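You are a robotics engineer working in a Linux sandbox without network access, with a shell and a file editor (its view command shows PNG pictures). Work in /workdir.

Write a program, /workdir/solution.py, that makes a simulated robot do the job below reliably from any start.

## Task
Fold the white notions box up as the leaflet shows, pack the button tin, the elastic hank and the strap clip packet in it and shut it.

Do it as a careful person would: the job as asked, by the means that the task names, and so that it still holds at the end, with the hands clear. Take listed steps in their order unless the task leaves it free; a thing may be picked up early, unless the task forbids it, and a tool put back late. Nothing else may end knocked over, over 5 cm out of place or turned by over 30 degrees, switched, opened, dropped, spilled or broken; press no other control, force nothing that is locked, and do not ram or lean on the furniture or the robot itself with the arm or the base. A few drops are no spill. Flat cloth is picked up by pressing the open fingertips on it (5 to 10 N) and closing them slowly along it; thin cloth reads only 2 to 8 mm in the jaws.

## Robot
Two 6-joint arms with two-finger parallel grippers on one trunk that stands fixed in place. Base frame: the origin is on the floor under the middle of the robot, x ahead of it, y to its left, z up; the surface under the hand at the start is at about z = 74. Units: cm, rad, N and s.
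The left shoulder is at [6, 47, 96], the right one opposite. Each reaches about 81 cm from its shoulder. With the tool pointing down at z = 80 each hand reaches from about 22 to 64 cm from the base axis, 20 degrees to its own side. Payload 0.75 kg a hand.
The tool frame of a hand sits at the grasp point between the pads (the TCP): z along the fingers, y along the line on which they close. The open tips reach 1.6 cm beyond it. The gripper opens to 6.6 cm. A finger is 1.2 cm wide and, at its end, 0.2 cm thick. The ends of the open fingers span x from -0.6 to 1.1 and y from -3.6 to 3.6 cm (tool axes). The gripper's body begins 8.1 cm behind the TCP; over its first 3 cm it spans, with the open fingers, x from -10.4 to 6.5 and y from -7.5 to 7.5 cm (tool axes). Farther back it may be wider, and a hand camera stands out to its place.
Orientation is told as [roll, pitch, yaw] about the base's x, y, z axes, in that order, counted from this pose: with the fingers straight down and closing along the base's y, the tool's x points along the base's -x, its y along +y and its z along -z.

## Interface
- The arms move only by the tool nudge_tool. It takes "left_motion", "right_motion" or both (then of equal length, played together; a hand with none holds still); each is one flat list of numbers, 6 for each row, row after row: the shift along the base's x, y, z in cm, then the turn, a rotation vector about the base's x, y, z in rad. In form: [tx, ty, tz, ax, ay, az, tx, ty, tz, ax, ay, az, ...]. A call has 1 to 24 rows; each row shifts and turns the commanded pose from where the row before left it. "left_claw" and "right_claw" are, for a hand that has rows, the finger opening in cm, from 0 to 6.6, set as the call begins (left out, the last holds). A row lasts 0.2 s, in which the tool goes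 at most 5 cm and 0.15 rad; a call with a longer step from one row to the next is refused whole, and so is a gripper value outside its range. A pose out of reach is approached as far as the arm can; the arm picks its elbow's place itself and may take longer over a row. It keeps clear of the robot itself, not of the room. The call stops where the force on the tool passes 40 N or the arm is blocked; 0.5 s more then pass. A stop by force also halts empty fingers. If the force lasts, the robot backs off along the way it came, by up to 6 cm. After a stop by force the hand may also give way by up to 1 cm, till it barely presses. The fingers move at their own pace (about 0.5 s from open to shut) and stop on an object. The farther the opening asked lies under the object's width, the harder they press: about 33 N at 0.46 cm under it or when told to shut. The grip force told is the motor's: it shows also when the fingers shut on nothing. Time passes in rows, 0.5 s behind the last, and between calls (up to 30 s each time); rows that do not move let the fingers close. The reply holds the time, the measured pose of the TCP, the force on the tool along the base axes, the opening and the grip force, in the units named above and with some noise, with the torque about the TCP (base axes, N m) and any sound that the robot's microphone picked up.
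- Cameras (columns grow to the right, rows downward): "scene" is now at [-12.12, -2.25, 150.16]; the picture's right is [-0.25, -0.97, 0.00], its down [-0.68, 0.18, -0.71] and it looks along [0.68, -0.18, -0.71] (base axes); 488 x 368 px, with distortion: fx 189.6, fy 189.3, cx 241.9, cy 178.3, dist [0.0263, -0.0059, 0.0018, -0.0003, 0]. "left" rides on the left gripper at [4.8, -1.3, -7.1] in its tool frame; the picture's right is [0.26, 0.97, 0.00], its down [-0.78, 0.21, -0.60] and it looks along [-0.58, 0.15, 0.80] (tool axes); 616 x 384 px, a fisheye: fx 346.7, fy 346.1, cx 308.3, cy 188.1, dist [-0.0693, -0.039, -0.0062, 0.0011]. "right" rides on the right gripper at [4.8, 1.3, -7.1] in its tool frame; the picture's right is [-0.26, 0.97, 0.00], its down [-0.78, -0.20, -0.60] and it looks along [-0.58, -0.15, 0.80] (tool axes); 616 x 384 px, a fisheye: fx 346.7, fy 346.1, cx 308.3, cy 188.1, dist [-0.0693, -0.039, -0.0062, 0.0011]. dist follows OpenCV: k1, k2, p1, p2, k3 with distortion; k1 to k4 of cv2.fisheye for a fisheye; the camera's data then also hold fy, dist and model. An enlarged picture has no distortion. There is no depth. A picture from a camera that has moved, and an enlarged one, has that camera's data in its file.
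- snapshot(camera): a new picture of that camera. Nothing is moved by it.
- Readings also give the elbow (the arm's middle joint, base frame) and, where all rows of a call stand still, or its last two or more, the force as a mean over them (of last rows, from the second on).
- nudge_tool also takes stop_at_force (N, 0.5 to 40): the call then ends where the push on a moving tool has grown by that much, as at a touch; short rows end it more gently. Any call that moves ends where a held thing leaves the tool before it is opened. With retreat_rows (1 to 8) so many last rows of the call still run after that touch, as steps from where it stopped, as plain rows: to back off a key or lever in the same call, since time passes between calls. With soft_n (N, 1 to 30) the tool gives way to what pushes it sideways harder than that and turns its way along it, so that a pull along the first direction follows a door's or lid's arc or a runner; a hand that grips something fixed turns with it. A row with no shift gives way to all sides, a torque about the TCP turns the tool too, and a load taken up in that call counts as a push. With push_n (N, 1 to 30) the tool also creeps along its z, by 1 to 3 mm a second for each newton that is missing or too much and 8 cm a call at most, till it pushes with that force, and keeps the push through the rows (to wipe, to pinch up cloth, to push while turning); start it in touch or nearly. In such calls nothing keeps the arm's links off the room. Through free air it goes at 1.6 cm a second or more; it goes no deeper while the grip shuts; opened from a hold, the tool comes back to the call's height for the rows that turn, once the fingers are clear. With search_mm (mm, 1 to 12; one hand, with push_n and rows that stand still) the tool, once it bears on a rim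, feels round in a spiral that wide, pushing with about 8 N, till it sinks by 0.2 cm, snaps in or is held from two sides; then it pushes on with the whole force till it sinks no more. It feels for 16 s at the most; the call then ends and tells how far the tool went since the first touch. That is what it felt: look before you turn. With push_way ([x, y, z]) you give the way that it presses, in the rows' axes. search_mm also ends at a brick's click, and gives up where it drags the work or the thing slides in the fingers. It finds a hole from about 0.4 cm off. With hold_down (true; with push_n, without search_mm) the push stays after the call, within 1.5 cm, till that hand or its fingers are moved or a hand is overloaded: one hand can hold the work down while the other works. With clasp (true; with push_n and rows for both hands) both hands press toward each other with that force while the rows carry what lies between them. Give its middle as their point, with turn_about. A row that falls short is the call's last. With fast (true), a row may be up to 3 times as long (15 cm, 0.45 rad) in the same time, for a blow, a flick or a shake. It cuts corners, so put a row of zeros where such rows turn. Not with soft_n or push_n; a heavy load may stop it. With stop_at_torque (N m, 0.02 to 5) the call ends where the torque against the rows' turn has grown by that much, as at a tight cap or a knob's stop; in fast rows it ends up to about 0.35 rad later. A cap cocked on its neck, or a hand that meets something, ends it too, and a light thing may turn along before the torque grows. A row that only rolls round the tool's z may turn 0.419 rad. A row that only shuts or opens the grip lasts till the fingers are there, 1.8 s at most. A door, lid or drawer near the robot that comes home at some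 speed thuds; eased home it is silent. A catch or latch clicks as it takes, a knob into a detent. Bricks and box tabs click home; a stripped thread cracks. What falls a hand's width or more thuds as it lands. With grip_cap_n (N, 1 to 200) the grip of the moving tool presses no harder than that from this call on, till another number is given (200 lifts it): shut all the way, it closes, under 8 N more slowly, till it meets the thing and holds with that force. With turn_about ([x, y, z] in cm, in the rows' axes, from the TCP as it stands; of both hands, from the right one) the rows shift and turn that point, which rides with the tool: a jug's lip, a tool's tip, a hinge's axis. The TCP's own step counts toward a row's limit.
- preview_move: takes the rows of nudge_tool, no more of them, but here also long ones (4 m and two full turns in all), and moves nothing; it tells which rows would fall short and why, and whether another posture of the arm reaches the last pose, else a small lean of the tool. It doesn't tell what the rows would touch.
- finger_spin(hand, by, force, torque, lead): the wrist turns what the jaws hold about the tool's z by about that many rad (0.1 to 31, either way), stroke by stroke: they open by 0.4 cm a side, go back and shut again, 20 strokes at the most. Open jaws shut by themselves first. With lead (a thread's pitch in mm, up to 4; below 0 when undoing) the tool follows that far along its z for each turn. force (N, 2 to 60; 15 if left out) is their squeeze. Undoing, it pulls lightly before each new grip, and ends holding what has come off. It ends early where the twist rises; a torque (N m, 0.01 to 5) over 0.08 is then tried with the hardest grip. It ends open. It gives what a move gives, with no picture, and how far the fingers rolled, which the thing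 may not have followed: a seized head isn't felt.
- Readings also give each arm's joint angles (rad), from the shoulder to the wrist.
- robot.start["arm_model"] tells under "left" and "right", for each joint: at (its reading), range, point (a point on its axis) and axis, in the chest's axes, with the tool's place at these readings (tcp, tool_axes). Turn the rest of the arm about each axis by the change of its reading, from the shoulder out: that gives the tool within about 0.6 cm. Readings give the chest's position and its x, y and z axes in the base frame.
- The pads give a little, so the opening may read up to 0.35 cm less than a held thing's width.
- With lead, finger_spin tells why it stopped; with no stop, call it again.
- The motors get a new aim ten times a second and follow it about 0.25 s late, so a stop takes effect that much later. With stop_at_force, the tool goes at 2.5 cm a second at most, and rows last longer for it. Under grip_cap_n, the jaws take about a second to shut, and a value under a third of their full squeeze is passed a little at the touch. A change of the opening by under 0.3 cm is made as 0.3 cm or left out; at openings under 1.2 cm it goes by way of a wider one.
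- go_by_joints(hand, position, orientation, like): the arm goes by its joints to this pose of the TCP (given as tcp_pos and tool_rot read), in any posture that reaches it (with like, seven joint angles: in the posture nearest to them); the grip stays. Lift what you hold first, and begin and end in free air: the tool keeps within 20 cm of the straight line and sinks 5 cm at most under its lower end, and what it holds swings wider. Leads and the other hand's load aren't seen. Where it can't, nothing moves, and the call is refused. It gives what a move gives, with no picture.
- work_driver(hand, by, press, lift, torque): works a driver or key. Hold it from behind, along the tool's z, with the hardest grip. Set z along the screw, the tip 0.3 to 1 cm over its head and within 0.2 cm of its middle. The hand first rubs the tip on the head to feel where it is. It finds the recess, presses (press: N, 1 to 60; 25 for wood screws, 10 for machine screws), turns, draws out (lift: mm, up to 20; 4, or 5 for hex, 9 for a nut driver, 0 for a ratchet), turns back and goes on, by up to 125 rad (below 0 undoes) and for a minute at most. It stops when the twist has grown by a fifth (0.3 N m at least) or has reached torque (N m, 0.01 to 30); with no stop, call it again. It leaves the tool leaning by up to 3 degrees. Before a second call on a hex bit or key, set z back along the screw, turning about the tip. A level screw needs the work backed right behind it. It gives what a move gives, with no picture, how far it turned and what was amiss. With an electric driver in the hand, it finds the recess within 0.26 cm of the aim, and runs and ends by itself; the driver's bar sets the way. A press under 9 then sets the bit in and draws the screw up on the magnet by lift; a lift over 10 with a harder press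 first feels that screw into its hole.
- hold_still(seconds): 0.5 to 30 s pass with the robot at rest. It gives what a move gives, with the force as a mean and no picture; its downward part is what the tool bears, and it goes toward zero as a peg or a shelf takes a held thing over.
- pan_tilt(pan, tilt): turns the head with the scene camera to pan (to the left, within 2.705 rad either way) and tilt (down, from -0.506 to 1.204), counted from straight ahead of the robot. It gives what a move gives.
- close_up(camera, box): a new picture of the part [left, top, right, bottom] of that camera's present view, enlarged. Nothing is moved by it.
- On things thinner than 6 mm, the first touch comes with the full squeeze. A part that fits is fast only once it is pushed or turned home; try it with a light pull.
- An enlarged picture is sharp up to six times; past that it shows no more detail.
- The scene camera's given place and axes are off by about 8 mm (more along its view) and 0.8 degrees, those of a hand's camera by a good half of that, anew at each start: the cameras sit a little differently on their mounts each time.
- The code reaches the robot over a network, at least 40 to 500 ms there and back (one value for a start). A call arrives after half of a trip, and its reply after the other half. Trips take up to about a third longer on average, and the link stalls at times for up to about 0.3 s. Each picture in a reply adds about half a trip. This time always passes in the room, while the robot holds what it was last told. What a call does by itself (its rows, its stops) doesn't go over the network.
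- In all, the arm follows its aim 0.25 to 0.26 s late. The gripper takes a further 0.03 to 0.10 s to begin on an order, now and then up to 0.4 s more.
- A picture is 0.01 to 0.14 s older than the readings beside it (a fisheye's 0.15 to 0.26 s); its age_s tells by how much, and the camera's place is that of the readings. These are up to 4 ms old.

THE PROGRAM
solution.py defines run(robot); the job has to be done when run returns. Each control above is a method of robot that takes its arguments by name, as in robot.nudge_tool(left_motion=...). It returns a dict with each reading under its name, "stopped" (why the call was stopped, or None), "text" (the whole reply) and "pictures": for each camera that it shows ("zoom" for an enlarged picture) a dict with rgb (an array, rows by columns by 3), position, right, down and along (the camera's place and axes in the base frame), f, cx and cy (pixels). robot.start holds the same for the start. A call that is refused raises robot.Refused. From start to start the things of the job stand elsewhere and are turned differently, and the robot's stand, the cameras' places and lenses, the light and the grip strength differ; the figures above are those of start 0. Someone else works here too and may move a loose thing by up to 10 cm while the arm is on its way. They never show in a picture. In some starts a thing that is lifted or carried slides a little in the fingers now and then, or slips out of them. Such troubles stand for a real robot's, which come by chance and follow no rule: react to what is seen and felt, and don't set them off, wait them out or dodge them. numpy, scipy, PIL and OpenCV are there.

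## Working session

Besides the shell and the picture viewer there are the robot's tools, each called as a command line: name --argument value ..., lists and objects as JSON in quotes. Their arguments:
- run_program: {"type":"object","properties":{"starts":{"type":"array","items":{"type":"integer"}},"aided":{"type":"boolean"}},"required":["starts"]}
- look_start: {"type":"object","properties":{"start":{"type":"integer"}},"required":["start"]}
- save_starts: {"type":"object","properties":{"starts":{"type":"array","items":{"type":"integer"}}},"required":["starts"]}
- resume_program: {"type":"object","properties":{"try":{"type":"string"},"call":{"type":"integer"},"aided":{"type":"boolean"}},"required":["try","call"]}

Start 0 reads:
time_s: 0.0
left_tcp_pos: [44.64, 32.1, 103.14]
left_tool_rot: [0.007, 0.014, -0.002]
left_force: [-0.9, 0.1, 0.8]
left_moment: [0.01, 0.06, 0.01]
left_grip_width: 6.61
left_grasp_force: 0.1
left_joint angles: [0.368, 0.199, 0.0, 1.408, -0.002, 1.55, 0.367]
left_elbow: [17.0, 42.79, 124.19]
right_tcp_pos: [28.34, -5.48, 105.69]
right_tool_rot: [-0.014, 0.006, 0.003]
right_force: [-0.2, -0.8, -0.4]
right_moment: [0.02, -0.02, 0.0]
right_grip_width: 6.61
right_grasp_force: 0.2
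right_joint angles: [1.077, 0.428, 0.0, 0.981, 0.0, 1.749, 1.072]
right_elbow: [14.5, -31.29, 120.81]
chest position: [0.0, 0.01, 96.01]
chest axes: [[1.0, 0.0, 0.0], [0.0, 1.0, 0.0], [0.0, 0.0, 1.0]]
head pan, tilt: [-0.257, 0.785]
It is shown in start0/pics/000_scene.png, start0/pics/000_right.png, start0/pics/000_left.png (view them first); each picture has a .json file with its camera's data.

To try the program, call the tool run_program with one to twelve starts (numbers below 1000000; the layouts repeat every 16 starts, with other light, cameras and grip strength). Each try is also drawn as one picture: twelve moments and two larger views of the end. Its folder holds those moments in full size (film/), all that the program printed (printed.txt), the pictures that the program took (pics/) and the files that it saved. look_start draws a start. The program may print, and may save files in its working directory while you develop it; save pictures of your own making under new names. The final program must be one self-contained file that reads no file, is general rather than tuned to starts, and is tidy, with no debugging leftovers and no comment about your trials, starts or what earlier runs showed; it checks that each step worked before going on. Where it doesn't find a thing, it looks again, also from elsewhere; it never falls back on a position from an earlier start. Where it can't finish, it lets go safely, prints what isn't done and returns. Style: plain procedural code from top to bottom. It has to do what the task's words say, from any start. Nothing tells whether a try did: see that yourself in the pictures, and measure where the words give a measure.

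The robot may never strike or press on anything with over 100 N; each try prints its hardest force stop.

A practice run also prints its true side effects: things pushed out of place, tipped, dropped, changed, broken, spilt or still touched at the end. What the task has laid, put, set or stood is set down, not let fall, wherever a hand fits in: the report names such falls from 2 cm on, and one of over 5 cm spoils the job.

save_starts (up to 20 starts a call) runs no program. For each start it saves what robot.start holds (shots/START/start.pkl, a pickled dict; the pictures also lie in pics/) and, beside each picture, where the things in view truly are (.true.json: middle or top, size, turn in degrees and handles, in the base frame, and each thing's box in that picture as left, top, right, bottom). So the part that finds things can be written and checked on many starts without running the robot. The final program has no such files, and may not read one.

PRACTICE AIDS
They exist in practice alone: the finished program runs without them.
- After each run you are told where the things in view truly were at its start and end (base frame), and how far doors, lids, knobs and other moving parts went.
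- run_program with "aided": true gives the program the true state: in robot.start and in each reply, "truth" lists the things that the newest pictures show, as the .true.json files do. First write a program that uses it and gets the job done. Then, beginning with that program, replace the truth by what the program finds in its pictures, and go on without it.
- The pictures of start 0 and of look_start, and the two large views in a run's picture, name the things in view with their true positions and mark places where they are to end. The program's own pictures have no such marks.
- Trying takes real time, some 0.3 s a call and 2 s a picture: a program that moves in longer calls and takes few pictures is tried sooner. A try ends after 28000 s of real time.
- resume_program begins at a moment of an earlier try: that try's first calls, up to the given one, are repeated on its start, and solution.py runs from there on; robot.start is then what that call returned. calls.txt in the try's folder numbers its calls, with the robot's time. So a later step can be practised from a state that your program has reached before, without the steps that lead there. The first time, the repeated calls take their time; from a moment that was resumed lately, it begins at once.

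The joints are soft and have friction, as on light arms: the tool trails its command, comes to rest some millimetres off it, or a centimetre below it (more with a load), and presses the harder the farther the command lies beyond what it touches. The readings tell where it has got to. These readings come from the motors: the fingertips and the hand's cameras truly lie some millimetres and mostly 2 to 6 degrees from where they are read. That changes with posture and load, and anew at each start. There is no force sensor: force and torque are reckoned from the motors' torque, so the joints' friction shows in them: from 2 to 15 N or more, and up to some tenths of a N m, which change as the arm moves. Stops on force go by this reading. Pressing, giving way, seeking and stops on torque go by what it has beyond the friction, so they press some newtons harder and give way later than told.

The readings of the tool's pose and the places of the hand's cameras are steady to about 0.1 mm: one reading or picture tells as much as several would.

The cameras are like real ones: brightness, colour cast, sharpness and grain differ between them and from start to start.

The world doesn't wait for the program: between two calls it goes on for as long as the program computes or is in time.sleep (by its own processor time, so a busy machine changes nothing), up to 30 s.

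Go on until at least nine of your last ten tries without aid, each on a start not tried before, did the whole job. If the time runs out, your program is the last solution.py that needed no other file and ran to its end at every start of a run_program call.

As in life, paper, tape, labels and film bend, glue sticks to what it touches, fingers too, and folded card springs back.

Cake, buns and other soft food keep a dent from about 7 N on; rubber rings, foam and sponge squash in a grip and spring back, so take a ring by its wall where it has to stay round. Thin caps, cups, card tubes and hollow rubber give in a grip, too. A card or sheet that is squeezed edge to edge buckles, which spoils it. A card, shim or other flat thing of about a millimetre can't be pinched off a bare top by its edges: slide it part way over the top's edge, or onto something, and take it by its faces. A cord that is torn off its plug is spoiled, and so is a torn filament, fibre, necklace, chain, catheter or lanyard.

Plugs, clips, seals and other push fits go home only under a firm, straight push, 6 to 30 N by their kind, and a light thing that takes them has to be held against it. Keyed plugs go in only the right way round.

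```bash
cd /workdir; ls -laR . | head -60; for f in start0/pics/*.json; do echo $f; cat $f; echo; done; nproc; free -g; python3 -c "import cv2, numpy, scipy; print(cv2.__version__, numpy.__version__, scipy.__version__)"; pip list 2>/dev/null
```

```text
.:
total 16
drwxr-xr-x  4 agent agent 4096 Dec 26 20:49 .
drwxr-xr-x 22 root  root  4096 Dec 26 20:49 ..
drwxr-xr-x  2 agent agent 4096 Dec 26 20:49 pics
drwxr-xr-x  3 agent agent 4096 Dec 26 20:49 start0

./pics:
total 8
drwxr-xr-x 2 agent agent 4096 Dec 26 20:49 .
drwxr-xr-x 4 agent agent 4096 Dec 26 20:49 ..

./start0:
total 12
drwxr-xr-x 3 agent agent 4096 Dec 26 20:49 .
drwxr-xr-x 4 agent agent 4096 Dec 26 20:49 ..
drwxr-xr-x 2 agent agent 4096 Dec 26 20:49 pics

./start0/pics:
total 852
drwxr-xr-x 2 agent agent   4096 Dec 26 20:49 .
drwxr-xr-x 3 agent agent   4096 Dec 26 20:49 ..
-rw-r--r-- 1 agent agent    273 Jan  1  1970 000_left.json
-rw-r--r-- 1 agent agent 314094 Jan  1  1970 000_left.png
-rw-r--r-- 1 agent agent    275 Jan  1  1970 000_right.json
-rw-r--r-- 1 agent agent 317691 Jan  1  1970 000_right.png
-rw-r--r-- 1 agent agent    277 Jan  1  1970 000_scene.json
-rw-r--r-- 1 agent agent 214475 Jan  1  1970 000_scene.png
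start0/pics/000_left.json
{"position": [39.92, 30.83, 110.32], "right": [-0.2541, 0.9672, 0.0095], "down": [0.7847, 0.2005, 0.5866], "along": [0.5654, 0.1565, -0.8098], "f": 346.7, "cx": 308.3, "cy": 188.1, "fy": 346.1, "dist": [-0.0693, -0.039, -0.0062, 0.0011], "model": "fisheye", "age_s": 0.161}
start0/pics/000_right.json
{"position": [23.52, -4.16, 112.81], "right": [0.2527, 0.9674, -0.0173], "down": [0.7812, -0.1934, 0.5935], "along": [0.5708, -0.1634, -0.8047], "f": 346.7, "cx": 308.3, "cy": 188.1, "fy": 346.1, "dist": [-0.0693, -0.039, -0.0062, 0.0011], "model": "fisheye", "age_s": 0.171}
start0/pics/000_scene.json
{"position": [-12.12, -2.25, 150.16], "right": [-0.2535, -0.9673, 0.0], "down": [-0.6845, 0.1794, -0.7066], "along": [0.6835, -0.1792, -0.7076], "f": 189.6, "cx": 241.9, "cy": 178.3, "fy": 189.3, "dist": [0.0263, -0.0059, 0.0018, -0.0003, 0], "model": "radial", "age_s": 0.104}
2
               total        used        free      shared  buff/cache   available
Mem:               3           0           3           0           0           3
Swap:              0           0           0
4.12.0 2.3.5 1.16.1
```

View /workdir/start0/pics/000_scene.png

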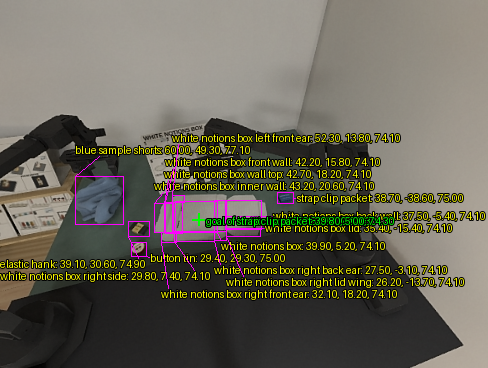

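View /workdir/start0/pics/000_right.png

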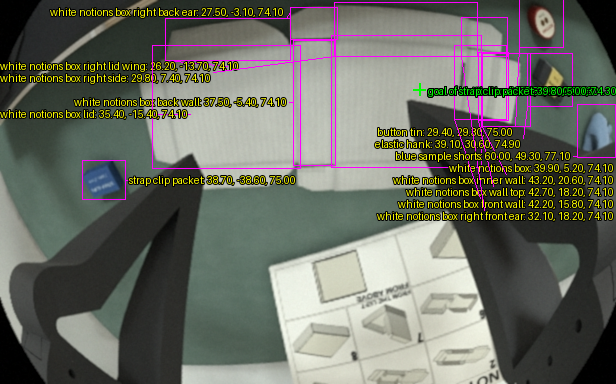

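View /workdir/start0/pics/000_left.png

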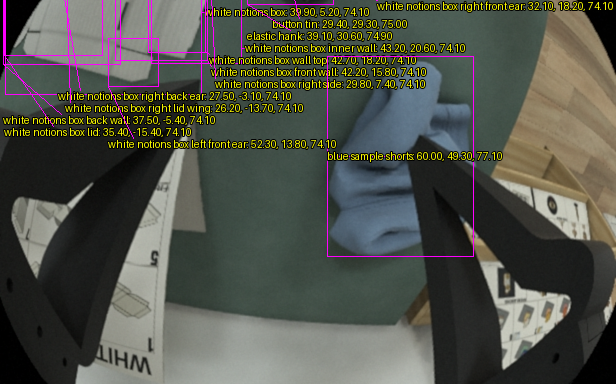

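save_starts --starts '[0,1,2,3,4,5,6,7,8,9,10,11,12,13,14,15]'

```text
shots/0: start.pkl, pics/000_scene.true.json, pics/000_right.true.json, pics/000_left.true.json
shots/1: start.pkl, pics/000_scene.true.json, pics/000_right.true.json, pics/000_left.true.json
shots/2: start.pkl, pics/000_scene.true.json, pics/000_right.true.json, pics/000_left.true.json
shots/3: start.pkl, pics/000_scene.true.json, pics/000_right.true.json, pics/000_left.true.json
shots/4: start.pkl, pics/000_scene.true.json, pics/000_right.true.json, pics/000_left.true.json
shots/5: start.pkl, pics/000_scene.true.json, pics/000_right.true.json, pics/000_left.true.json
shots/6: start.pkl, pics/000_scene.true.json, pics/000_right.true.json, pics/000_left.true.json
shots/7: start.pkl, pics/000_scene.true.json, pics/000_right.true.json, pics/000_left.true.json
shots/8: start.pkl, pics/000_scene.true.json, pics/000_right.true.json, pics/000_left.true.json
shots/9: start.pkl, pics/000_scene.true.json, pics/000_right.true.json, pics/000_left.true.json
shots/10: start.pkl, pics/000_scene.true.json, pics/000_right.true.json, pics/000_left.true.json
shots/11: start.pkl, pics/000_scene.true.json, pics/000_right.true.json, pics/000_left.true.json
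shots/12: start.pkl, pics/000_scene.true.json, pics/000_right.true.json, pics/000_left.true.json
shots/13: start.pkl, pics/000_scene.true.json, pics/000_right.true.json, pics/000_left.true.json
shots/14: start.pkl, pics/000_scene.true.json, pics/000_right.true.json, pics/000_left.true.json
shots/15: start.pkl, pics/000_scene.true.json, pics/000_right.true.json, pics/000_left.true.json
```

look_start --start 1

```text
time_s: 0.0
left_tcp_pos: [36.97, 19.37, 102.37]
left_tool_rot: [0.01, 0.01, -0.002]
left_force: [0.3, -0.6, -0.3]
left_moment: [0.03, 0.0, 0.02]
left_grip_width: 6.61
left_grasp_force: 0.0
left_joint angles: [0.728, 0.202, 0.0, 1.429, 0.0, 1.525, 0.724]
left_elbow: [14.9, 39.1, 124.2]
right_tcp_pos: [26.18, -12.15, 107.09]
right_tool_rot: [-0.014, 0.007, 0.003]
right_force: [0.1, 0.2, 0.4]
right_moment: [0.01, -0.01, -0.03]
right_grip_width: 6.61
right_grasp_force: 0.0
right_joint angles: [1.045, 0.161, 0.0, 1.33, 0.0, 1.667, 1.042]
right_elbow: [11.41, -37.83, 124.69]
chest position: [0.01, 0.0, 96.0]
chest axes: [[1.0, 0.0, 0.0], [0.0, 1.0, 0.0], [0.0, 0.0, 1.0]]
head pan, tilt: [0.068, 1.201]
pictures: runs/002_start1/pics/000_scene.png, runs/002_start1/pics/000_right.png, runs/002_start1/pics/000_left.png
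```

```bash
cd /workdir; cat shots/0/pics/000_scene.true.json; echo; python3 -c "
import pickle
s=pickle.load(open('shots/0/start.pkl','rb'))
for k,v in s.items():
    if k=='pictures':
        for c,p in v.items(): print(c,{a:(b if a!='rgb' else b.shape) for a,b in p.items()})
    else: print(k,repr(v))
"; ls shots/0/pics; ls -R runs
```

```text
{"time_s": 0.0, "things": [{"name": "white notions box", "centre": [39.9, 5.2, 74.1], "size": [16.3, 17.3, 0.3], "yaw": 168.0, "tilt": 0, "foot_top_z": [74.0, 74.3], "box": [175, 201, 217, 232]}, {"name": "button tin", "centre": [29.4, 29.3, 75.0], "size": [5.0, 5.0, 2.1], "yaw": -63.0, "tilt": 0, "foot_top_z": [74.0, 76.1], "box": [131, 242, 146, 256]}, {"name": "white notions box inside", "top": [39.8, 5.0, 74.3], "size": [13.6, 13.6], "yaw": 168.0}, {"name": "elastic hank", "centre": [39.1, 30.6, 74.9], "size": [7.8, 4.0, 1.8], "yaw": -125.0, "tilt": 0, "foot_top_z": [74.0, 75.8], "box": [128, 221, 149, 236]}, {"name": "strap clip packet", "centre": [38.7, -38.6, 75.0], "size": [6.2, 4.2, 2.0], "yaw": -89.0, "tilt": 0, "foot_top_z": [74.0, 76.0], "box": [277, 192, 293, 203]}, {"name": "white notions box inner wall", "centre": [43.2, 20.6, 74.1], "handles": [[43.5, 21.9, 74.1]], "moves": "turns", "axis": [0.98, -0.21, 0.0], "pivot": [42.8, 18.5, 74.1], "now": 0.0, "shut_open": [90.0, 0.0], "box": [154, 203, 172, 232]}, {"name": "white notions box right back ear", "centre": [27.5, -3.1, 74.1], "handles": [[27.5, -5.0, 74.1]], "moves": "turns", "axis": [-0.98, 0.21, 0.0], "pivot": [27.9, -0.7, 74.1], "now": 0.0, "shut_open": [90.0, 0.0], "box": [214, 231, 226, 240]}, {"name": "white notions box wall top", "centre": [42.7, 18.2, 74.1], "moves": "turns", "axis": [0.98, -0.21, 0.0], "pivot": [42.6, 17.9, 74.1], "now": -0.0, "shut_open":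 [90.0, 0.0], "box": [164, 203, 173, 232]}, {"name": "white notions box right lid wing", "centre": [26.2, -13.7, 74.1], "handles": [[24.9, -14.4, 74.1]], "moves": "turns", "axis": [0.21, 0.98, 0.0], "pivot": [27.8, -13.8, 74.1], "now": 0.0, "shut_open": [90.0, 0.0], "box": [226, 228, 260, 236]}, {"name": "white notions box back wall", "centre": [37.5, -5.4, 74.1], "moves": "turns", "axis": [-0.98, 0.21, 0.0], "pivot": [38.0, -3.3, 74.1], "now": -0.0, "shut_open": [90.0, 0.0], "box": [214, 200, 226, 231]}, {"name": "white notions box front wall", "centre": [42.2, 15.8, 74.1], "moves": "turns", "axis": [0.98, -0.21, 0.0], "pivot": [41.7, 13.7, 74.1], "now": -0.0, "shut_open": [90.0, 0.0], "box": [165, 202, 182, 233]}, {"name": "white notions box right side", "centre": [29.8, 7.4, 74.1], "moves": "turns", "axis": [0.21, 0.98, 0.0], "pivot": [31.9, 6.9, 74.1], "now": 0.0, "shut_open": [90.0, 0.0], "box": [174, 231, 214, 241]}, {"name": "white notions box lid", "centre": [35.4, -15.4, 74.1], "moves": "turns", "axis": [-0.98, 0.21, 0.0], "pivot": [37.1, -7.5, 74.1], "now": 0.0, "shut_open": [90.0, 0.0], "box": [225, 200, 261, 229]}, {"name": "white notions box right front ear", "centre": [32.1, 18.2, 74.1], "handles": [[33.0, 20.1, 74.1]], "moves": "turns", "axis": [0.98, -0.21, 0.0], "pivot": [31.5, 15.5, 74.1], "now": -0.0, "shut_open": [90.0, 0.0], "box": [161, 232, 176, 242]}, {"name": "blue sample shorts", "centre": [60.0, 49.3, 77.1], "corners": [[46.4, 45.5, 75.4], [67.2, 40.8, 80.7], [71.2, 51.8, 74.5], [57.2, 59.8, 74.9]], "top_z": 84.2, "own_corners": [[55.8, 45.3, 74.1], [68.5, 48.1, 74.2], [65.0, 53.0, 74.1], [51.4, 54.0, 74.1]], "lies_open": 0.23, "neck": [60.3, 60.1, 74.4], "box": [75, 176, 123, 224]}, {"name": "white notions box left front ear", "centre": [52.3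, 13.8, 74.1], "handles": [[51.8, 16.0, 74.1]], "moves": "turns", "axis": [0.98, -0.21, 0.0], "pivot": [51.8, 11.1, 74.1], "now": -0.0, "shut_open": [90.0, 0.0], "box": [172, 195, 184, 202]}]}
stopped None
text 'time_s: 0.0\nleft_tcp_pos: [44.64, 32.1, 103.14]\nleft_tool_rot: [0.007, 0.014, -0.002]\nleft_force: [-0.9, 0.1, 0.8]\nleft_moment: [0.01, 0.06, 0.01]\nleft_grip_width: 6.61\nleft_grasp_force: 0.1\nleft_joint angles: [0.368, 0.199, 0.0, 1.408, -0.002, 1.55, 0.367]\nleft_elbow: [17.0, 42.79, 124.19]\nright_tcp_pos: [28.34, -5.48, 105.69]\nright_tool_rot: [-0.014, 0.006, 0.003]\nright_force: [-0.2, -0.8, -0.4]\nright_moment: [0.02, -0.02, 0.0]\nright_grip_width: 6.61\nright_grasp_force: 0.2\nright_joint angles: [1.077, 0.428, 0.0, 0.981, 0.0, 1.749, 1.072]\nright_elbow: [14.5, -31.29, 120.81]\nchest position: [0.0, 0.01, 96.01]\nchest axes: [[1.0, 0.0, 0.0], [0.0, 1.0, 0.0], [0.0, 0.0, 1.0]]\nhead pan, tilt: [-0.257, 0.785]'
time_s 0.0
left_tcp_pos [44.64, 32.1, 103.14]
left_tool_rot [0.007, 0.014, -0.002]
left_force [-0.9, 0.1, 0.8]
left_moment [0.01, 0.06, 0.01]
left_grip_width 6.61
left_grasp_force 0.1
left_joint angles [0.368, 0.199, 0.0, 1.408, -0.002, 1.55, 0.367]
left_elbow [17.0, 42.79, 124.19]
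right_tcp_pos [28.34, -5.48, 105.69]
right_tool_rot [-0.014, 0.006, 0.003]
right_force [-0.2, -0.8, -0.4]
right_moment [0.02, -0.02, 0.0]
right_grip_width 6.61
right_grasp_force 0.2
right_joint angles [1.077, 0.428, 0.0, 0.981, 0.0, 1.749, 1.072]
right_elbow [14.5, -31.29, 120.81]
chest position [0.0, 0.01, 96.01]
chest axes [[1.0, 0.0, 0.0], [0.0, 1.0, 0.0], [0.0, 0.0, 1.0]]
head pan, tilt [-0.257, 0.785]
scene {'position': array([-12.12,  -2.25, 150.16]), 'right': array([-0.2535, -0.9673,  0.    ]), 'down': array([-0.6845,  0.1794, -0.7066]), 'along': array([ 0.6835, -0.1792, -0.7076]), 'f': 189.6, 'cx': 241.9, 'cy': 178.3, 'fy': 189.3, 'dist': array([ 0.0263, -0.0059,  0.0018, -0.0003,  0.    ]), 'model': 'radial', 'age_s': 0.104, 'rgb': (368, 488, 3)}
right {'position': array([ 23.52,  -4.16, 112.81]), 'right': array([ 0.2527,  0.9674, -0.0173]), 'down': array([ 0.7812, -0.1934,  0.5935]), 'along': array([ 0.5708, -0.1634, -0.8047]), 'f': 346.7, 'cx': 308.3, 'cy': 188.1, 'fy': 346.1, 'dist': array([-0.0693, -0.039 , -0.0062,  0.0011]), 'model': 'fisheye', 'age_s': 0.171, 'rgb': (384, 616, 3)}
left {'position': array([ 39.92,  30.83, 110.32]), 'right': array([-0.2541,  0.9672,  0.0095]), 'down': array([0.7847, 0.2005, 0.5866]), 'along': array([ 0.5654,  0.1565, -0.8098]), 'f': 346.7, 'cx': 308.3, 'cy': 188.1, 'fy': 346.1, 'dist': array([-0.0693, -0.039 , -0.0062,  0.0011]), 'model': 'fisheye', 'age_s': 0.161, 'rgb': (384, 616, 3)}
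arm_model {'left': {'at': [0.36844, 0.19897, 0.00017, 1.40866, -0.00157, 1.5502, 0.36669], 'range': [[-3.05433, 3.05433], [-1.81514, 1.22173], [0.0, 0.0], [0.03491, 3.10669], [-3.05433, 3.05433], [-1.8326, 2.19911], [-3.05433, 3.05433]], 'point': [[6.0, 47.0, -4.81], [6.0, 47.0, 0.0], [6.0, 47.0, 0.0], [16.98, 42.76, 28.23], [35.62, 35.56, 27.5], [44.94, 31.96, 27.13], [44.79, 32.04, 16.65]], 'axis': [[0.0, 0.0, -1.0], [0.3602, 0.9329, 0.0], [0.0, 0.0, 0.0], [0.3602, 0.9329, 0.0], [-0.9323, 0.3599, 0.0368], [0.3602, 0.9329, 0.0016], [0.0146, -0.0073, 0.9999]], 'slides': [False, False, False, False, False, False, False], 'tcp': [44.66, 32.11, 7.16], 'tool_axes': [[-0.9999, 0.0009, 0.0138], [0.001, 1.0, 0.0073], [-0.0138, 0.0073, -0.9999]]}, 'right': {'at': [1.07739, 0.42761, 0.0, 0.98105, 0.00087, 1.74952, 1.07233], 'range': [[-3.05433, 3.05433], [-1.81514, 1.22173], [0.0, 0.0], [0.03491, 3.10669], [-3.05433, 3.05433], [-1.8326, 2.19911], [-3.05433, 3.05433]], 'point': [[6.0, -47.0, -4.8], [6.0, -47.0, 0.0], [6.0, -47.0, 0.0], [14.46, -31.27, 24.83], [23.81, -13.89, 28.06], [28.48, -5.19, 29.67], [28.39, -5.34, 19.2]], 'axis': [[0.0, 0.0, 1.0], [-0.8808, 0.4736, 0.0], [0.0, 0.0, 0.0], [-0.8808, 0.4736, 0.0], [0.4674, 0.8692, 0.1615], [-0.8808, 0.4735, 0.0008], [-0.0086, -0.0142, -0.9999]], 'slides': [False, False, False, False, False, False, False], 'tcp': [28.32, -5.48, 9.7], 'tool_axes': [[-1.0, -0.0044, 0.0078], [-0.0045, 0.9999, -0.0142], [-0.0078, -0.0142, -0.9999]]}}
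000_left.json
000_left.png
000_left.true.json
000_right.json
000_right.png
000_right.true.json
000_scene.json
000_scene.png
000_scene.true.json
runs:
002_start1

runs/002_start1:
pics

runs/002_start1/pics:
000_left.json
000_left.png
000_right.json
000_right.png
000_scene.json
000_scene.png
```

```bash
cd /workdir; mkdir -p tmp; python3 -c "
import pickle,cv2,numpy as np
for cam in ['scene']:
  for g in range(2):
    ims=[]
    for i in range(g*8,g*8+8):
        s=pickle.load(open(f'shots/{i}/start.pkl','rb'))
        im=s['pictures'][cam]['rgb'][:,:,::-1].copy()
        cv2.putText(im,str(i),(5,25),0,0.8,(0,0,255),2)
        ims.append(im)
    ims.append(np.zeros_like(ims[0]))
    cv2.imwrite(f'tmp/{cam}{g}.png',np.vstack([np.hstack(ims[r*3:r*3+3]) for r in range(3)]))
"
```

```text
(no output)
```

View /workdir/tmp/scene0.png

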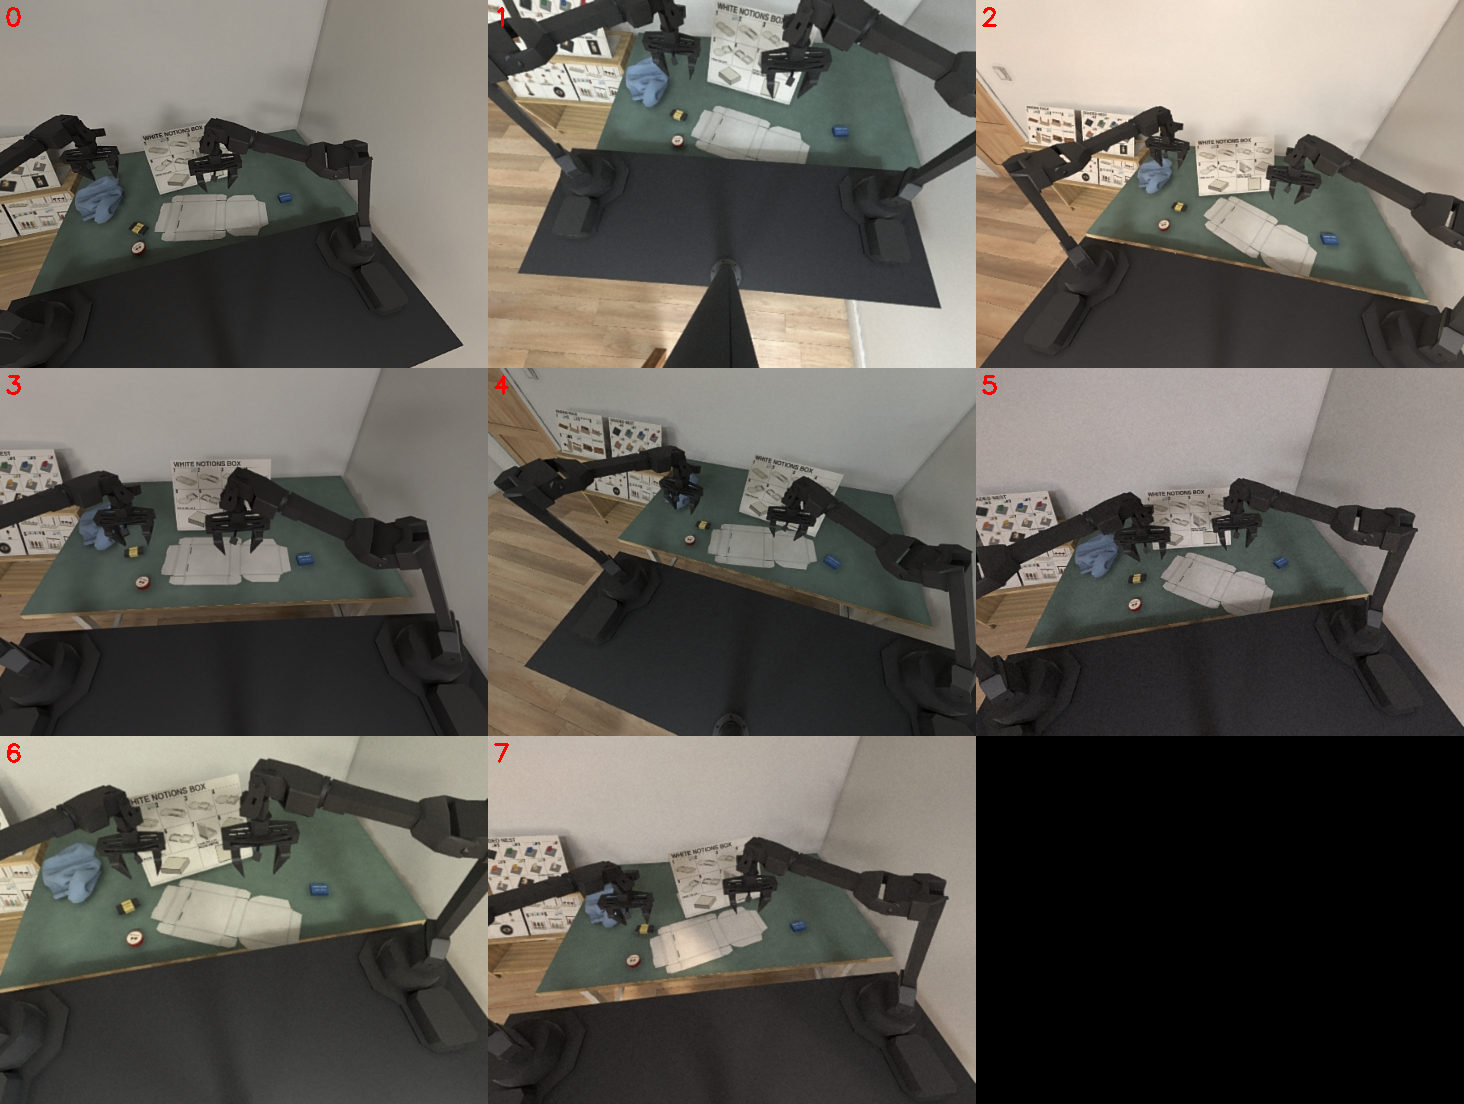

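View /workdir/tmp/scene1.png

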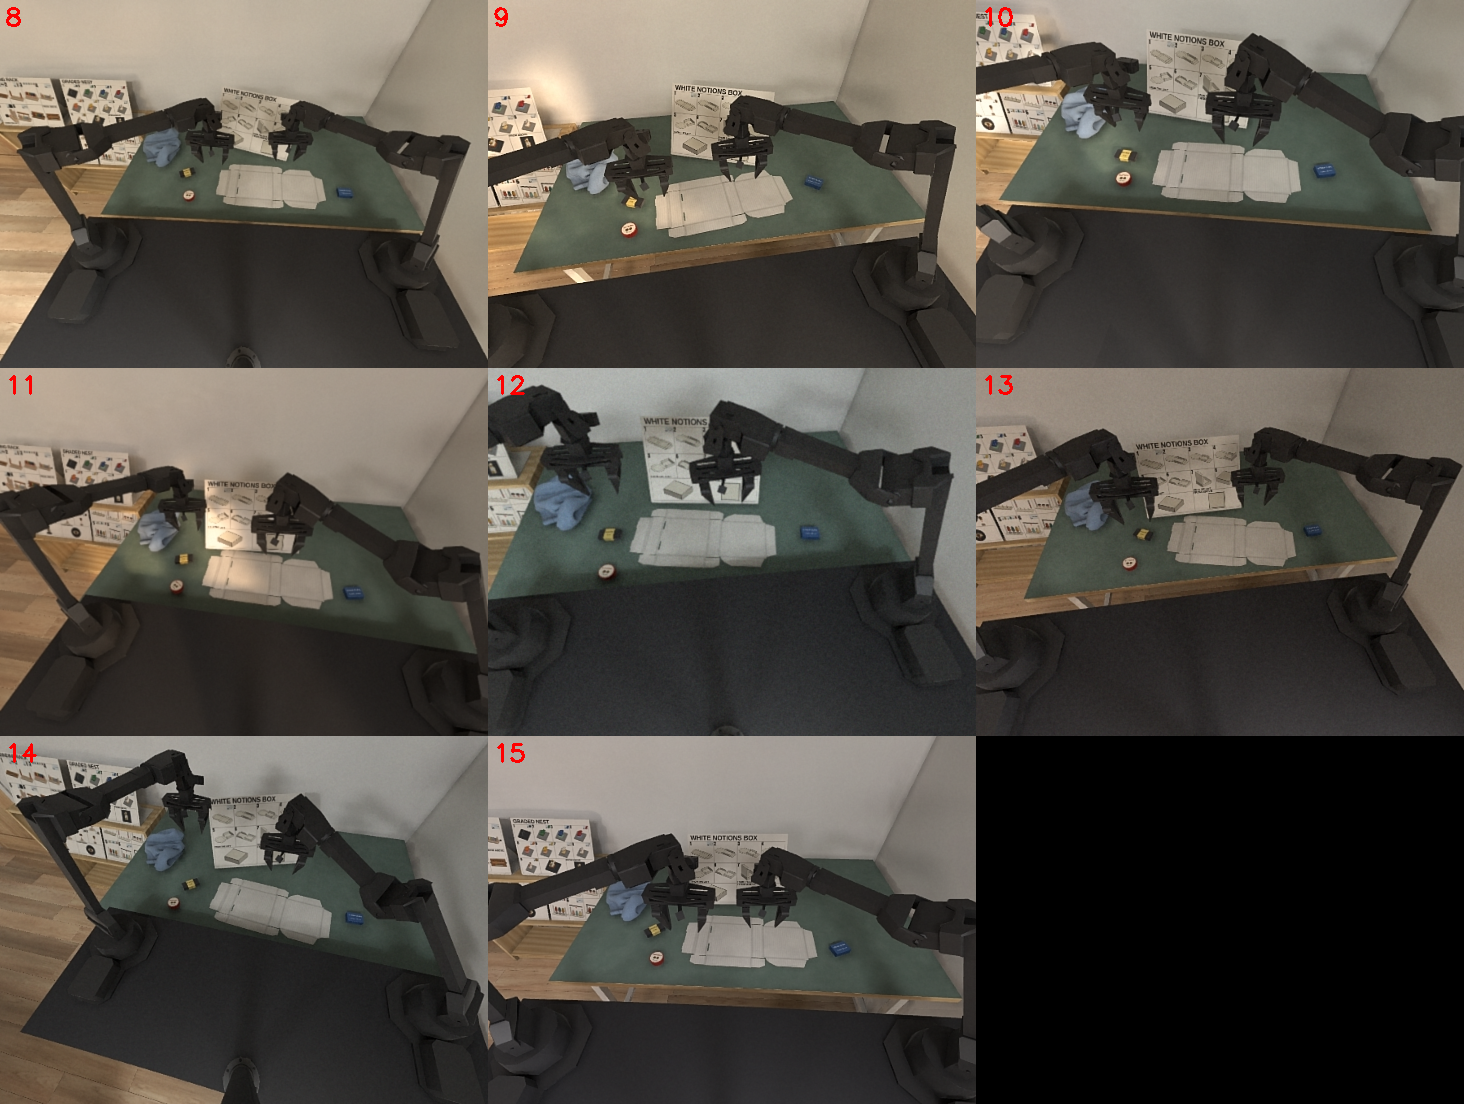

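```bash
cd /workdir; cat > solution.py <<'EOF'
import numpy as np, cv2
def run(robot):
    r = robot.nudge_tool(left_motion=[0,4,1,0,0,0]*6, right_motion=[0,-4,1,0,0,0]*6)
    print(r['text'])
    print({k:(v if k not in('pictures','text','truth') else '..') for k,v in r.items()})
    print(list(r['pictures']))
    r = robot.pan_tilt(pan=0.0, tilt=0.85)
    print(r['text'])
    print(list(r['pictures']))
    r = robot.snapshot(camera='scene')
    p = r['pictures']['scene']
    def proj(P):
        d=np.array(P)-p['position']
        return p['cx']+p['f']*d@p['right']/(d@p['along']), p['cy']+p['f']*d@p['down']/(d@p['along'])
    for P,w in (([62,2,85],60),([40,-3,74],80)):
        u,v=proj(P)
        r=robot.close_up(camera='scene', box=[int(u-w),int(v-w*.75),int(u+w),int(v+w*.75)])
        print(r['text']); z=r['pictures']['zoom']; print({a:(b if a!='rgb' else b.shape) for a,b in z.items()})
    import json
    print(json.dumps(r.get('truth')))
EOF
python3 - <<'EOF'
import json
for i in range(16):
    t={}
    for c in ['scene','left','right']:
        for th in json.load(open(f'/workdir/shots/{i}/pics/000_{c}.true.json'))['things']: t[th['name']]=th
    print(i,[ (n[:10],t[n]['centre'],t[n]['yaw'],t[n]['size']) for n in ['white notions box','button tin','elastic hank','strap clip packet'] if n in t])
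    if i==15: print(list(t))
EOF
```

```text
0 [('white noti', [39.9, 5.2, 74.1], 168.0, [16.3, 17.3, 0.3]), ('button tin', [29.4, 29.3, 75.0], -63.0, [5.0, 5.0, 2.1]), ('elastic ha', [39.1, 30.6, 74.9], -125.0, [7.8, 4.0, 1.8]), ('strap clip', [38.7, -38.6, 75.0], -89.0, [6.2, 4.2, 2.0])]
1 [('white noti', [34.7, 0.9, 74.1], 163.0, [16.3, 17.3, 0.3]), ('button tin', [28.6, 24.9, 75.0], -81.0, [5.0, 5.0, 2.1]), ('elastic ha', [42.5, 27.0, 74.9], -108.0, [7.8, 4.0, 1.8]), ('strap clip', [39.1, -45.9, 75.0], -84.0, [6.2, 4.2, 2.0])]
2 [('white noti', [42.1, -0.1, 74.1], 155.0, [16.3, 17.3, 0.3]), ('button tin', [33.1, 35.6, 75.0], -61.0, [5.0, 5.0, 2.1]), ('elastic ha', [45.1, 32.5, 74.9], -96.0, [7.8, 4.0, 1.8]), ('strap clip', [40.7, -38.5, 75.0], -81.0, [6.2, 4.2, 2.0])]
3 [('white noti', [49.2, 11.4, 74.1], 177.0, [16.3, 17.3, 0.3]), ('button tin', [38.3, 35.1, 75.0], -108.0, [5.0, 5.0, 2.1]), ('elastic ha', [54.1, 42.6, 74.9], -77.0, [7.8, 4.0, 1.8]), ('strap clip', [46.3, -27.5, 75.0], -84.0, [6.2, 4.2, 2.0])]
4 [('white noti', [44.3, 12.3, 74.1], -169.0, [16.3, 17.3, 0.3]), ('button tin', [37.4, 39.1, 75.0], -83.0, [5.0, 5.0, 2.1]), ('elastic ha', [49.0, 36.9, 74.9], -89.0, [7.8, 4.0, 1.8]), ('strap clip', [45.6, -27.3, 75.0], -119.0, [6.2, 4.2, 2.0])]
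5 [('white noti', [43.3, -1.1, 74.1], 147.0, [16.3, 17.3, 0.3]), ('button tin', [33.3, 27.3, 75.0], -81.0, [5.0, 5.0, 2.1]), ('elastic ha', [47.2, 28.3, 74.9], -91.0, [7.8, 4.0, 1.8]), ('strap clip', [45.1, -40.9, 75.0], -66.0, [6.2, 4.2, 2.0])]
6 [('white noti', [40.2, 2.2, 74.1], 156.0, [16.3, 17.3, 0.3]), ('button tin', [32.4, 25.8, 75.0], -103.0, [5.0, 5.0, 2.1]), ('elastic ha', [46.3, 29.0, 74.9], -68.0, [7.8, 4.0, 1.8]), ('strap clip', [41.5, -39.6, 75.0], -101.0, [6.2, 4.2, 2.0])]
7 [('white noti', [45.2, 8.4, 74.1], -164.0, [16.3, 17.3, 0.3]), ('button tin', [36.8, 32.0, 75.0], -92.0, [5.0, 5.0, 2.1]), ('elastic ha', [53.2, 30.4, 74.9], -95.0, [7.8, 4.0, 1.8]), ('strap clip', [47.1, -38.6, 75.0], -80.0, [6.2, 4.2, 2.0])]
8 [('white noti', [42.9, -2.4, 74.1], 178.0, [16.3, 17.3, 0.3]), ('button tin', [33.9, 27.8, 75.0], -95.0, [5.0, 5.0, 2.1]), ('elastic ha', [48.0, 32.0, 74.9], -64.0, [7.8, 4.0, 1.8]), ('strap clip', [39.6, -43.8, 75.0], -92.0, [6.2, 4.2, 2.0])]
9 [('white noti', [46.0, 0.3, 74.1], -175.0, [16.3, 17.3, 0.3]), ('button tin', [37.5, 26.3, 75.0], -77.0, [5.0, 5.0, 2.1]), ('elastic ha', [50.0, 26.7, 74.9], -110.0, [7.8, 4.0, 1.8]), ('strap clip', [49.2, -43.3, 75.0], -127.0, [6.2, 4.2, 2.0])]
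10 [('white noti', [40.4, 8.5, 74.1], 180.0, [16.3, 17.3, 0.3]), ('button tin', [33.7, 36.0, 75.0], -88.0, [5.0, 5.0, 2.1]), ('elastic ha', [44.0, 38.2, 74.9], -96.0, [7.8, 4.0, 1.8]), ('strap clip', [42.7, -33.1, 75.0], -77.0, [6.2, 4.2, 2.0])]
11 [('white noti', [40.3, 7.8, 74.1], -180.0, [16.3, 17.3, 0.3]), ('button tin', [30.0, 34.7, 75.0], -123.0, [5.0, 5.0, 2.1]), ('elastic ha', [43.9, 36.7, 74.9], -72.0, [7.8, 4.0, 1.8]), ('strap clip', [37.7, -32.5, 75.0], -78.0, [6.2, 4.2, 2.0])]
12 [('white noti', [39.8, 9.6, 74.1], 171.0, [16.3, 17.3, 0.3]), ('button tin', [27.3, 34.1, 75.0], -101.0, [5.0, 5.0, 2.1]), ('elastic ha', [42.6, 35.7, 74.9], -93.0, [7.8, 4.0, 1.8]), ('strap clip', [36.2, -35.5, 75.0], -98.0, [6.2, 4.2, 2.0])]
13 [('white noti', [45.8, -7.4, 74.1], 168.0, [16.3, 17.3, 0.3]), ('button tin', [37.2, 25.0, 75.0], -90.0, [5.0, 5.0, 2.1]), ('elastic ha', [51.2, 21.0, 74.9], -116.0, [7.8, 4.0, 1.8]), ('strap clip', [44.4, -49.0, 75.0], -87.0, [6.2, 4.2, 2.0])]
14 [('white noti', [37.5, 8.5, 74.1], 175.0, [16.3, 17.3, 0.3]), ('button tin', [29.7, 42.0, 75.0], -74.0, [5.0, 5.0, 2.1]), ('elastic ha', [41.6, 38.8, 74.9], -51.0, [7.8, 4.0, 1.8]), ('strap clip', [39.6, -33.4, 75.0], -87.0, [6.2, 4.2, 2.0])]
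15 [('white noti', [48.8, 3.1, 74.1], 179.0, [16.3, 17.3, 0.3]), ('button tin', [37.9, 29.2, 75.0], -98.0, [5.0, 5.0, 2.1]), ('elastic ha', [51.6, 33.7, 74.9], -53.0, [7.8, 4.0, 1.8]), ('strap clip', [45.3, -38.3, 75.0], -68.0, [6.2, 4.2, 2.0])]
['white notions box', 'button tin', 'white notions box inside', 'elastic hank', 'strap clip packet', 'white notions box right back ear', 'white notions box right side', 'white notions box right lid wing', 'white notions box back wall', 'white notions box lid', 'white notions box right front ear', 'white notions box left back ear', 'white notions box lid flap', 'white notions box front wall', 'white notions box left lid wing', 'white notions box left side']
```

run_program --starts '[12]' --aided true

```text
start 12: the program ran to its end; ended at 4 s after 5 calls; force stops 0; side effects: none; picture: runs/003_start12/film.png
truly, at the start (base frame, cm): white notions box middle [39.8, 9.6, 74.1], turned 171.0 degrees; button tin middle [27.3, 34.1, 75.0], turned -101.0 degrees; white notions box inside top [39.8, 9.4, 74.3], turned 171.0 degrees; elastic hank middle [42.6, 35.7, 74.9], turned -93.0 degrees; strap clip packet middle [36.2, -35.5, 75.0], turned -98.0 degrees; white notions box right lid wing middle [27.4, -10.2, 74.1], turned to 0.0 degrees (shut 90.0, open 0.0); white notions box right back ear middle [28.0, 0.5, 74.1], turned to 0.0 degrees (shut 90.0, open 0.0); white notions box right front ear middle [31.3, 22.1, 74.1], turned to -0.0 degrees (shut 90.0, open 0.0); white notions box lid middle [36.7, -11.3, 74.1], turned to 0.0 degrees (shut 90.0, open 0.0); white notions box back wall middle [38.2, -1.1, 74.1], turned to -0.0 degrees (shut 90.0, open 0.0); white notions box wall top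 middle [41.8, 22.8, 74.1], turned to -0.0 degrees (shut 90.0, open 0.0); white notions box inner wall middle [42.2, 25.2, 74.1], turned to 0.0 degrees (shut 90.0, open 0.0); white notions box front wall middle [41.5, 20.3, 74.1], turned to -0.0 degrees (shut 90.0, open 0.0); white notions box right side middle [29.6, 11.2, 74.1], turned to 0.0 degrees (shut 90.0, open 0.0); white notions box lid flap middle [35.2, -21.0, 74.1], turned to 0.0 degrees (shut 90.0, open 0.0); white notions box left lid wing middle [45.9, -13.0, 74.1], turned to 0.0 degrees (shut 90.0, open 0.0)
truly, at the end (base frame, cm): white notions box middle [39.8, 9.6, 74.1], turned 171.0 degrees; button tin middle [27.3, 34.1, 75.0], turned -101.0 degrees; white notions box inside top [39.8, 9.4, 74.3], turned 171.0 degrees; elastic hank middle [42.6, 35.7, 74.9], turned -93.0 degrees; strap clip packet middle [36.2, -35.5, 75.0], turned -98.0 degrees; white notions box lid flap middle [35.2, -21.0, 74.1], turned to 0.0 degrees (shut 90.0, open 0.0); white notions box right lid wing middle [27.4, -10.2, 74.1], turned to 0.0 degrees (shut 90.0, open 0.0); white notions box lid middle [36.7, -11.3, 74.1], turned to 0.0 degrees (shut 90.0, open 0.0); white notions box left lid wing middle [45.9, -13.0, 74.1], turned to 0.0 degrees (shut 90.0, open 0.0); blue sample shorts middle [59.9, 54.3, 77.1], its own corners (two of the hem, then the upper outer ends) [[55.8, 50.3, 74.1], [68.5, 53.1, 74.2], [64.9, 58.1, 74.1], [51.4, 59.0, 74.1]], the middle of its top edge [60.3, 65.1, 74.4], 23% lying open; white notions box inner wall middle [42.2, 25.2, 74.1], turned to 0.0 degrees (shut 90.0, open 0.0)
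truly, parts that move: white notions box right lid wing turns from 90 (shut) to 0 (open) degrees: 0 at the start, 0 to 0 on the way, 0 at the end; white notions box right back ear turns from 90 (shut) to 0 (open) degrees: 0 at the start, 0 to 0 on the way, 0 at the end; white notions box right front ear turns from 90 (shut) to 0 (open) degrees: -0 at the start, -0 to -0 on the way, -0 at the end; white notions box lid turns from 90 (shut) to 0 (open) degrees: 0 at the start, 0 to 0 on the way, 0 at the end; white notions box back wall turns from 90 (shut) to 0 (open) degrees: -0 at the start, -0 to -0 on the way, -0 at the end; white notions box wall top turns from 90 (shut) to 0 (open) degrees: -0 at the start, -0 to -0 on the way, -0 at the end; white notions box inner wall turns from 90 (shut) to 0 (open) degrees: 0 at the start, 0 to 0 on the way, 0 at the end; white notions box front wall turns from 90 (shut) to 0 (open) degrees: -0 at the start, -0 to -0 on the way, -0 at the end
000e-04, -6.607e-01]), 'along': array([ 6.607e-01, -3.000e-04, -7.507e-01]), 'f': 1018.0, 'cx': 267.7, 'cy': 325.8, 'age_s': 0.033, 'rgb': (372, 488, 3)}
3.06 times; it has an f, cx and cy of its own
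{'position': array([-12.19,   0.  , 149.61]), 'right': array([-4.e-04, -1.e+00,  0.e+00]), 'down': array([-7.507e-01,  3.000e-04, -6.607e-01]), 'along': array([ 6.607e-01, -3.000e-04, -7.507e-01]), 'f': 764.7, 'cx': 219.2, 'cy': 98.8, 'age_s': 0.034, 'rgb': (372, 488, 3)}
[{"name": "white notions box", "centre": [39.8, 9.6, 74.1], "size": [16.3, 17.3, 0.3], "yaw": 171.0, "tilt": 0, "foot_top_z": [74.0, 74.3]}, {"name": "button tin", "centre": [27.3, 34.1, 75.0], "size": [5.0, 5.0, 2.1], "yaw": -101.0, "tilt": 0, "foot_top_z": [74.0, 76.1]}, {"name": "white notions box inside", "top": [39.8, 9.4, 74.3], "size": [13.6, 13.6], "yaw": 171.0}, {"name": "elastic hank", "centre": [42.6, 35.7, 74.9], "size": [7.8, 4.0, 1.8], "yaw": -93.0, "tilt": 0, "foot_top_z": [74.0, 75.8]}, {"name": "strap clip packet", "centre": [36.2, -35.5, 75.0], "size": [6.2, 4.2, 2.0], "yaw": -98.0, "tilt": 0, "foot_top_z": [74.0, 76.0]}, {"name": "white notions box lid flap", "centre": [35.2, -21.0, 74.1], "handles": [[35.0, -22.0, 74.1]], "moves": "turns", "axis": [-0.99, 0.15, 0.0], "pivot": [35.4, -19.3, 74.1], "now": 0.0, "shut_open": [90.0, 0.0]}, {"name": "white notions box right lid wing", "centre": [27.4, -10.2, 74.1], "handles": [[26.2, -10.9, 74.1]], "moves": "turns", "axis": [0.15, 0.99, 0.0], "pivot": [29.0, -10.1, 74.1], "now": 0.0, "shut_open": [90.0, 0.0]}, {"name": "white notions box lid", "centre": [36.7, -11.3, 74.1], "moves": "turns", "axis": [-0.99, 0.15, 0.0], "pivot": [37.9, -3.2, 74.1], "now": 0.0, "shut_open": [90.0, 0.0]}, {"name": "white notions box left lid wing", "centre": [45.9, -13.0, 74.1], "handles": [[46.8, -14.1, 74.1]], "moves": "turns", "axis": [-0.15, -0.99, 0.0], "pivot": [44.3, -12.5, 74.1], "now": 0.0, "shut_open": [90.0, 0.0]}, {"name": "blue sample shorts", "centre":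 [59.9, 54.3, 77.1], "corners": [[46.4, 50.5, 75.4], [67.2, 45.8, 80.7], [71.2, 56.8, 74.5], [57.2, 64.8, 74.9]], "top_z": 84.2, "own_corners": [[55.8, 50.3, 74.1], [68.5, 53.1, 74.2], [64.9, 58.1, 74.1], [51.4, 59.0, 74.1]], "lies_open": 0.23, "neck": [60.3, 65.1, 74.4]}, {"name": "white notions box inner wall", "centre": [42.2, 25.2, 74.1], "handles": [[42.4, 26.5, 74.1]], "moves": "turns", "axis": [0.99, -0.15, 0.0], "pivot": [41.9, 23.1, 74.1], "now": 0.0, "shut_open": [90.0, 0.0]}]
```

```bash
cd /workdir; ls -R runs/003_start12; head -c 3000 runs/003_start12/printed.txt; cat runs/003_start12/calls.txt
```

```text
runs/003_start12:
calls.txt
film
film.png
pics
printed.txt
solution.py

runs/003_start12/film:
00_0s.png
01_0s.png
02_0s.png
03_3s.png
04_3s.png
05_3s.png
06_3s.png
07_3s.png
08_3s.png
09_4s.png
10_4s.png
11_4s.png

runs/003_start12/pics:
000_left.json
000_left.png
000_right.json
000_right.png
000_scene.json
000_scene.png
003_scene.json
003_scene.png
004_zoom.json
004_zoom.png
005_zoom.json
005_zoom.png
time_s: 1.8
left_tcp_pos: [33.45, 48.65, 110.98]
left_tool_rot: [-0.002, 0.023, 0.0]
left_force: [0.0, 0.0, -5.7]
left_moment: [-0.04, -0.22, 0.0]
left_grip_width: 6.6
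left_grasp_force: 0.1
left_joint angles: [-0.061, -0.251, 0.0, 1.676, 0.0, 1.742, -0.061]
left_elbow: [4.3, 46.92, 126.5]
right_tcp_pos: [28.77, -28.56, 110.29]
right_tool_rot: [-0.004, 0.01, 0.005]
right_force: [6.1, 5.0, 3.3]
right_moment: [0.2, -0.16, -0.01]
right_grip_width: 6.6
right_grasp_force: 0.2
right_joint angles: [0.677, -0.204, 0.0, 1.651, 0.005, 1.705, 0.672]
right_elbow: [5.79, -47.21, 126.6]
left joints allow a turn about the tool's z of: [2.967, -2.967]
right joints allow a turn about the tool's z of: [2.269, -3.665]
chest position: [0.0, -0.01, 95.99]
chest axes: [[1.0, 0.0, 0.0], [0.0, 1.0, 0.0], [0.0, 0.0, 1.0]]
head pan, tilt: [-0.099, 0.991]
{'stopped': None, 'text': '..', 'time_s': 1.8, 'left_tcp_pos': [33.45, 48.65, 110.98], 'left_tool_rot': [-0.002, 0.023, 0.0], 'left_force': [0.0, 0.0, -5.7], 'left_moment': [-0.04, -0.22, 0.0], 'left_grip_width': 6.6, 'left_grasp_force': 0.1, 'left_joint angles': [-0.061, -0.251, 0.0, 1.676, 0.0, 1.742, -0.061], 'left_elbow': [4.3, 46.92, 126.5], 'right_tcp_pos': [28.77, -28.56, 110.29], 'right_tool_rot': [-0.004, 0.01, 0.005], 'right_force': [6.1, 5.0, 3.3], 'right_moment': [0.2, -0.16, -0.01], 'right_grip_width': 6.6, 'right_grasp_force': 0.2, 'right_joint angles': [0.677, -0.204, 0.0, 1.651, 0.005, 1.705, 0.672], 'right_elbow': [5.79, -47.21, 126.6], "left joints allow a turn about the tool's z of": [2.967, -2.967], "right joints allow a turn about the tool's z of": [2.269, -3.665], 'chest position': [0.0, -0.01, 95.99], 'chest axes': [[1.0, 0.0, 0.0], [0.0, 1.0, 0.0], [0.0, 0.0, 1.0]], 'head pan, tilt': [-0.099, 0.991], 'truth': '..', 'pictures': '..'}
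[]
time_s: 3.0
left_tcp_pos: [33.45, 48.67, 111.03]
left_tool_rot: [-0.002, 0.021, 0.0]
left_force: [0.9, -0.3, -4.8]
left_moment: [0.03, -0.24, 0.01]
left_grip_width: 6.6
left_grasp_force: 0.0
left_joint angles: [-0.061, -0.251, 0.0, 1.674, 0.0, 1.742, -0.063]
left_elbow: [4.3, 46.92, 126.5]
right_tcp_pos: [28.7, -28.62, 110.32]
right_tool_rot: [-0.004, 0.012, 0.007]
right_force: [5.6, 5.8, 3.1]
right_moment: [0.19, -0.19, -0.01]
right_grip_width: 6.6
right_grasp_force: 0.1
right_joint angles: [0.677, -0.206, 0.0, 1.653, 0.005, 1.707, 0.67]
right_elbow: [5.79, -47.21, 126.6]
chest position: [0.0, -0.01, 95.99]
chest axes: [[1.0, 0.0, 0.0], [0.0, 1.0, 0.0], [0.0, 0.0, 1.0]]
head pan, tilt: [0.0, 0.85]
[]
4.07 times; it has an f, cx and cy of its own
{'position': array([-12.19,   0.  , 149.61]), 'right': array([-4.e-04, -1.e+00,  0.e+00]), 'down': array([-7.507e-01,  3.000e-04, -6.607e-01]), 'along': array([ 6.607e-01, -3.000e-04, -7.507e-01]), 'f': 1018.0, 'cx': 267.7, 'cy': 325.8, 'age_s': 0.033, 'rgb': (372, 488, 3)}
3.06 times; it has an f, cx and cy of its own
{'position': array([-12.19,   0.  , 149.61]), 'right': array([-4.e-04, -1.e+00,  0.e+00]), 'down': array([-71 1.8 s nudge_tool
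2 3.0 s pan_tilt
3 3.2 s snapshot
4 3.4 s close_up
5 3.6 s close_up
```

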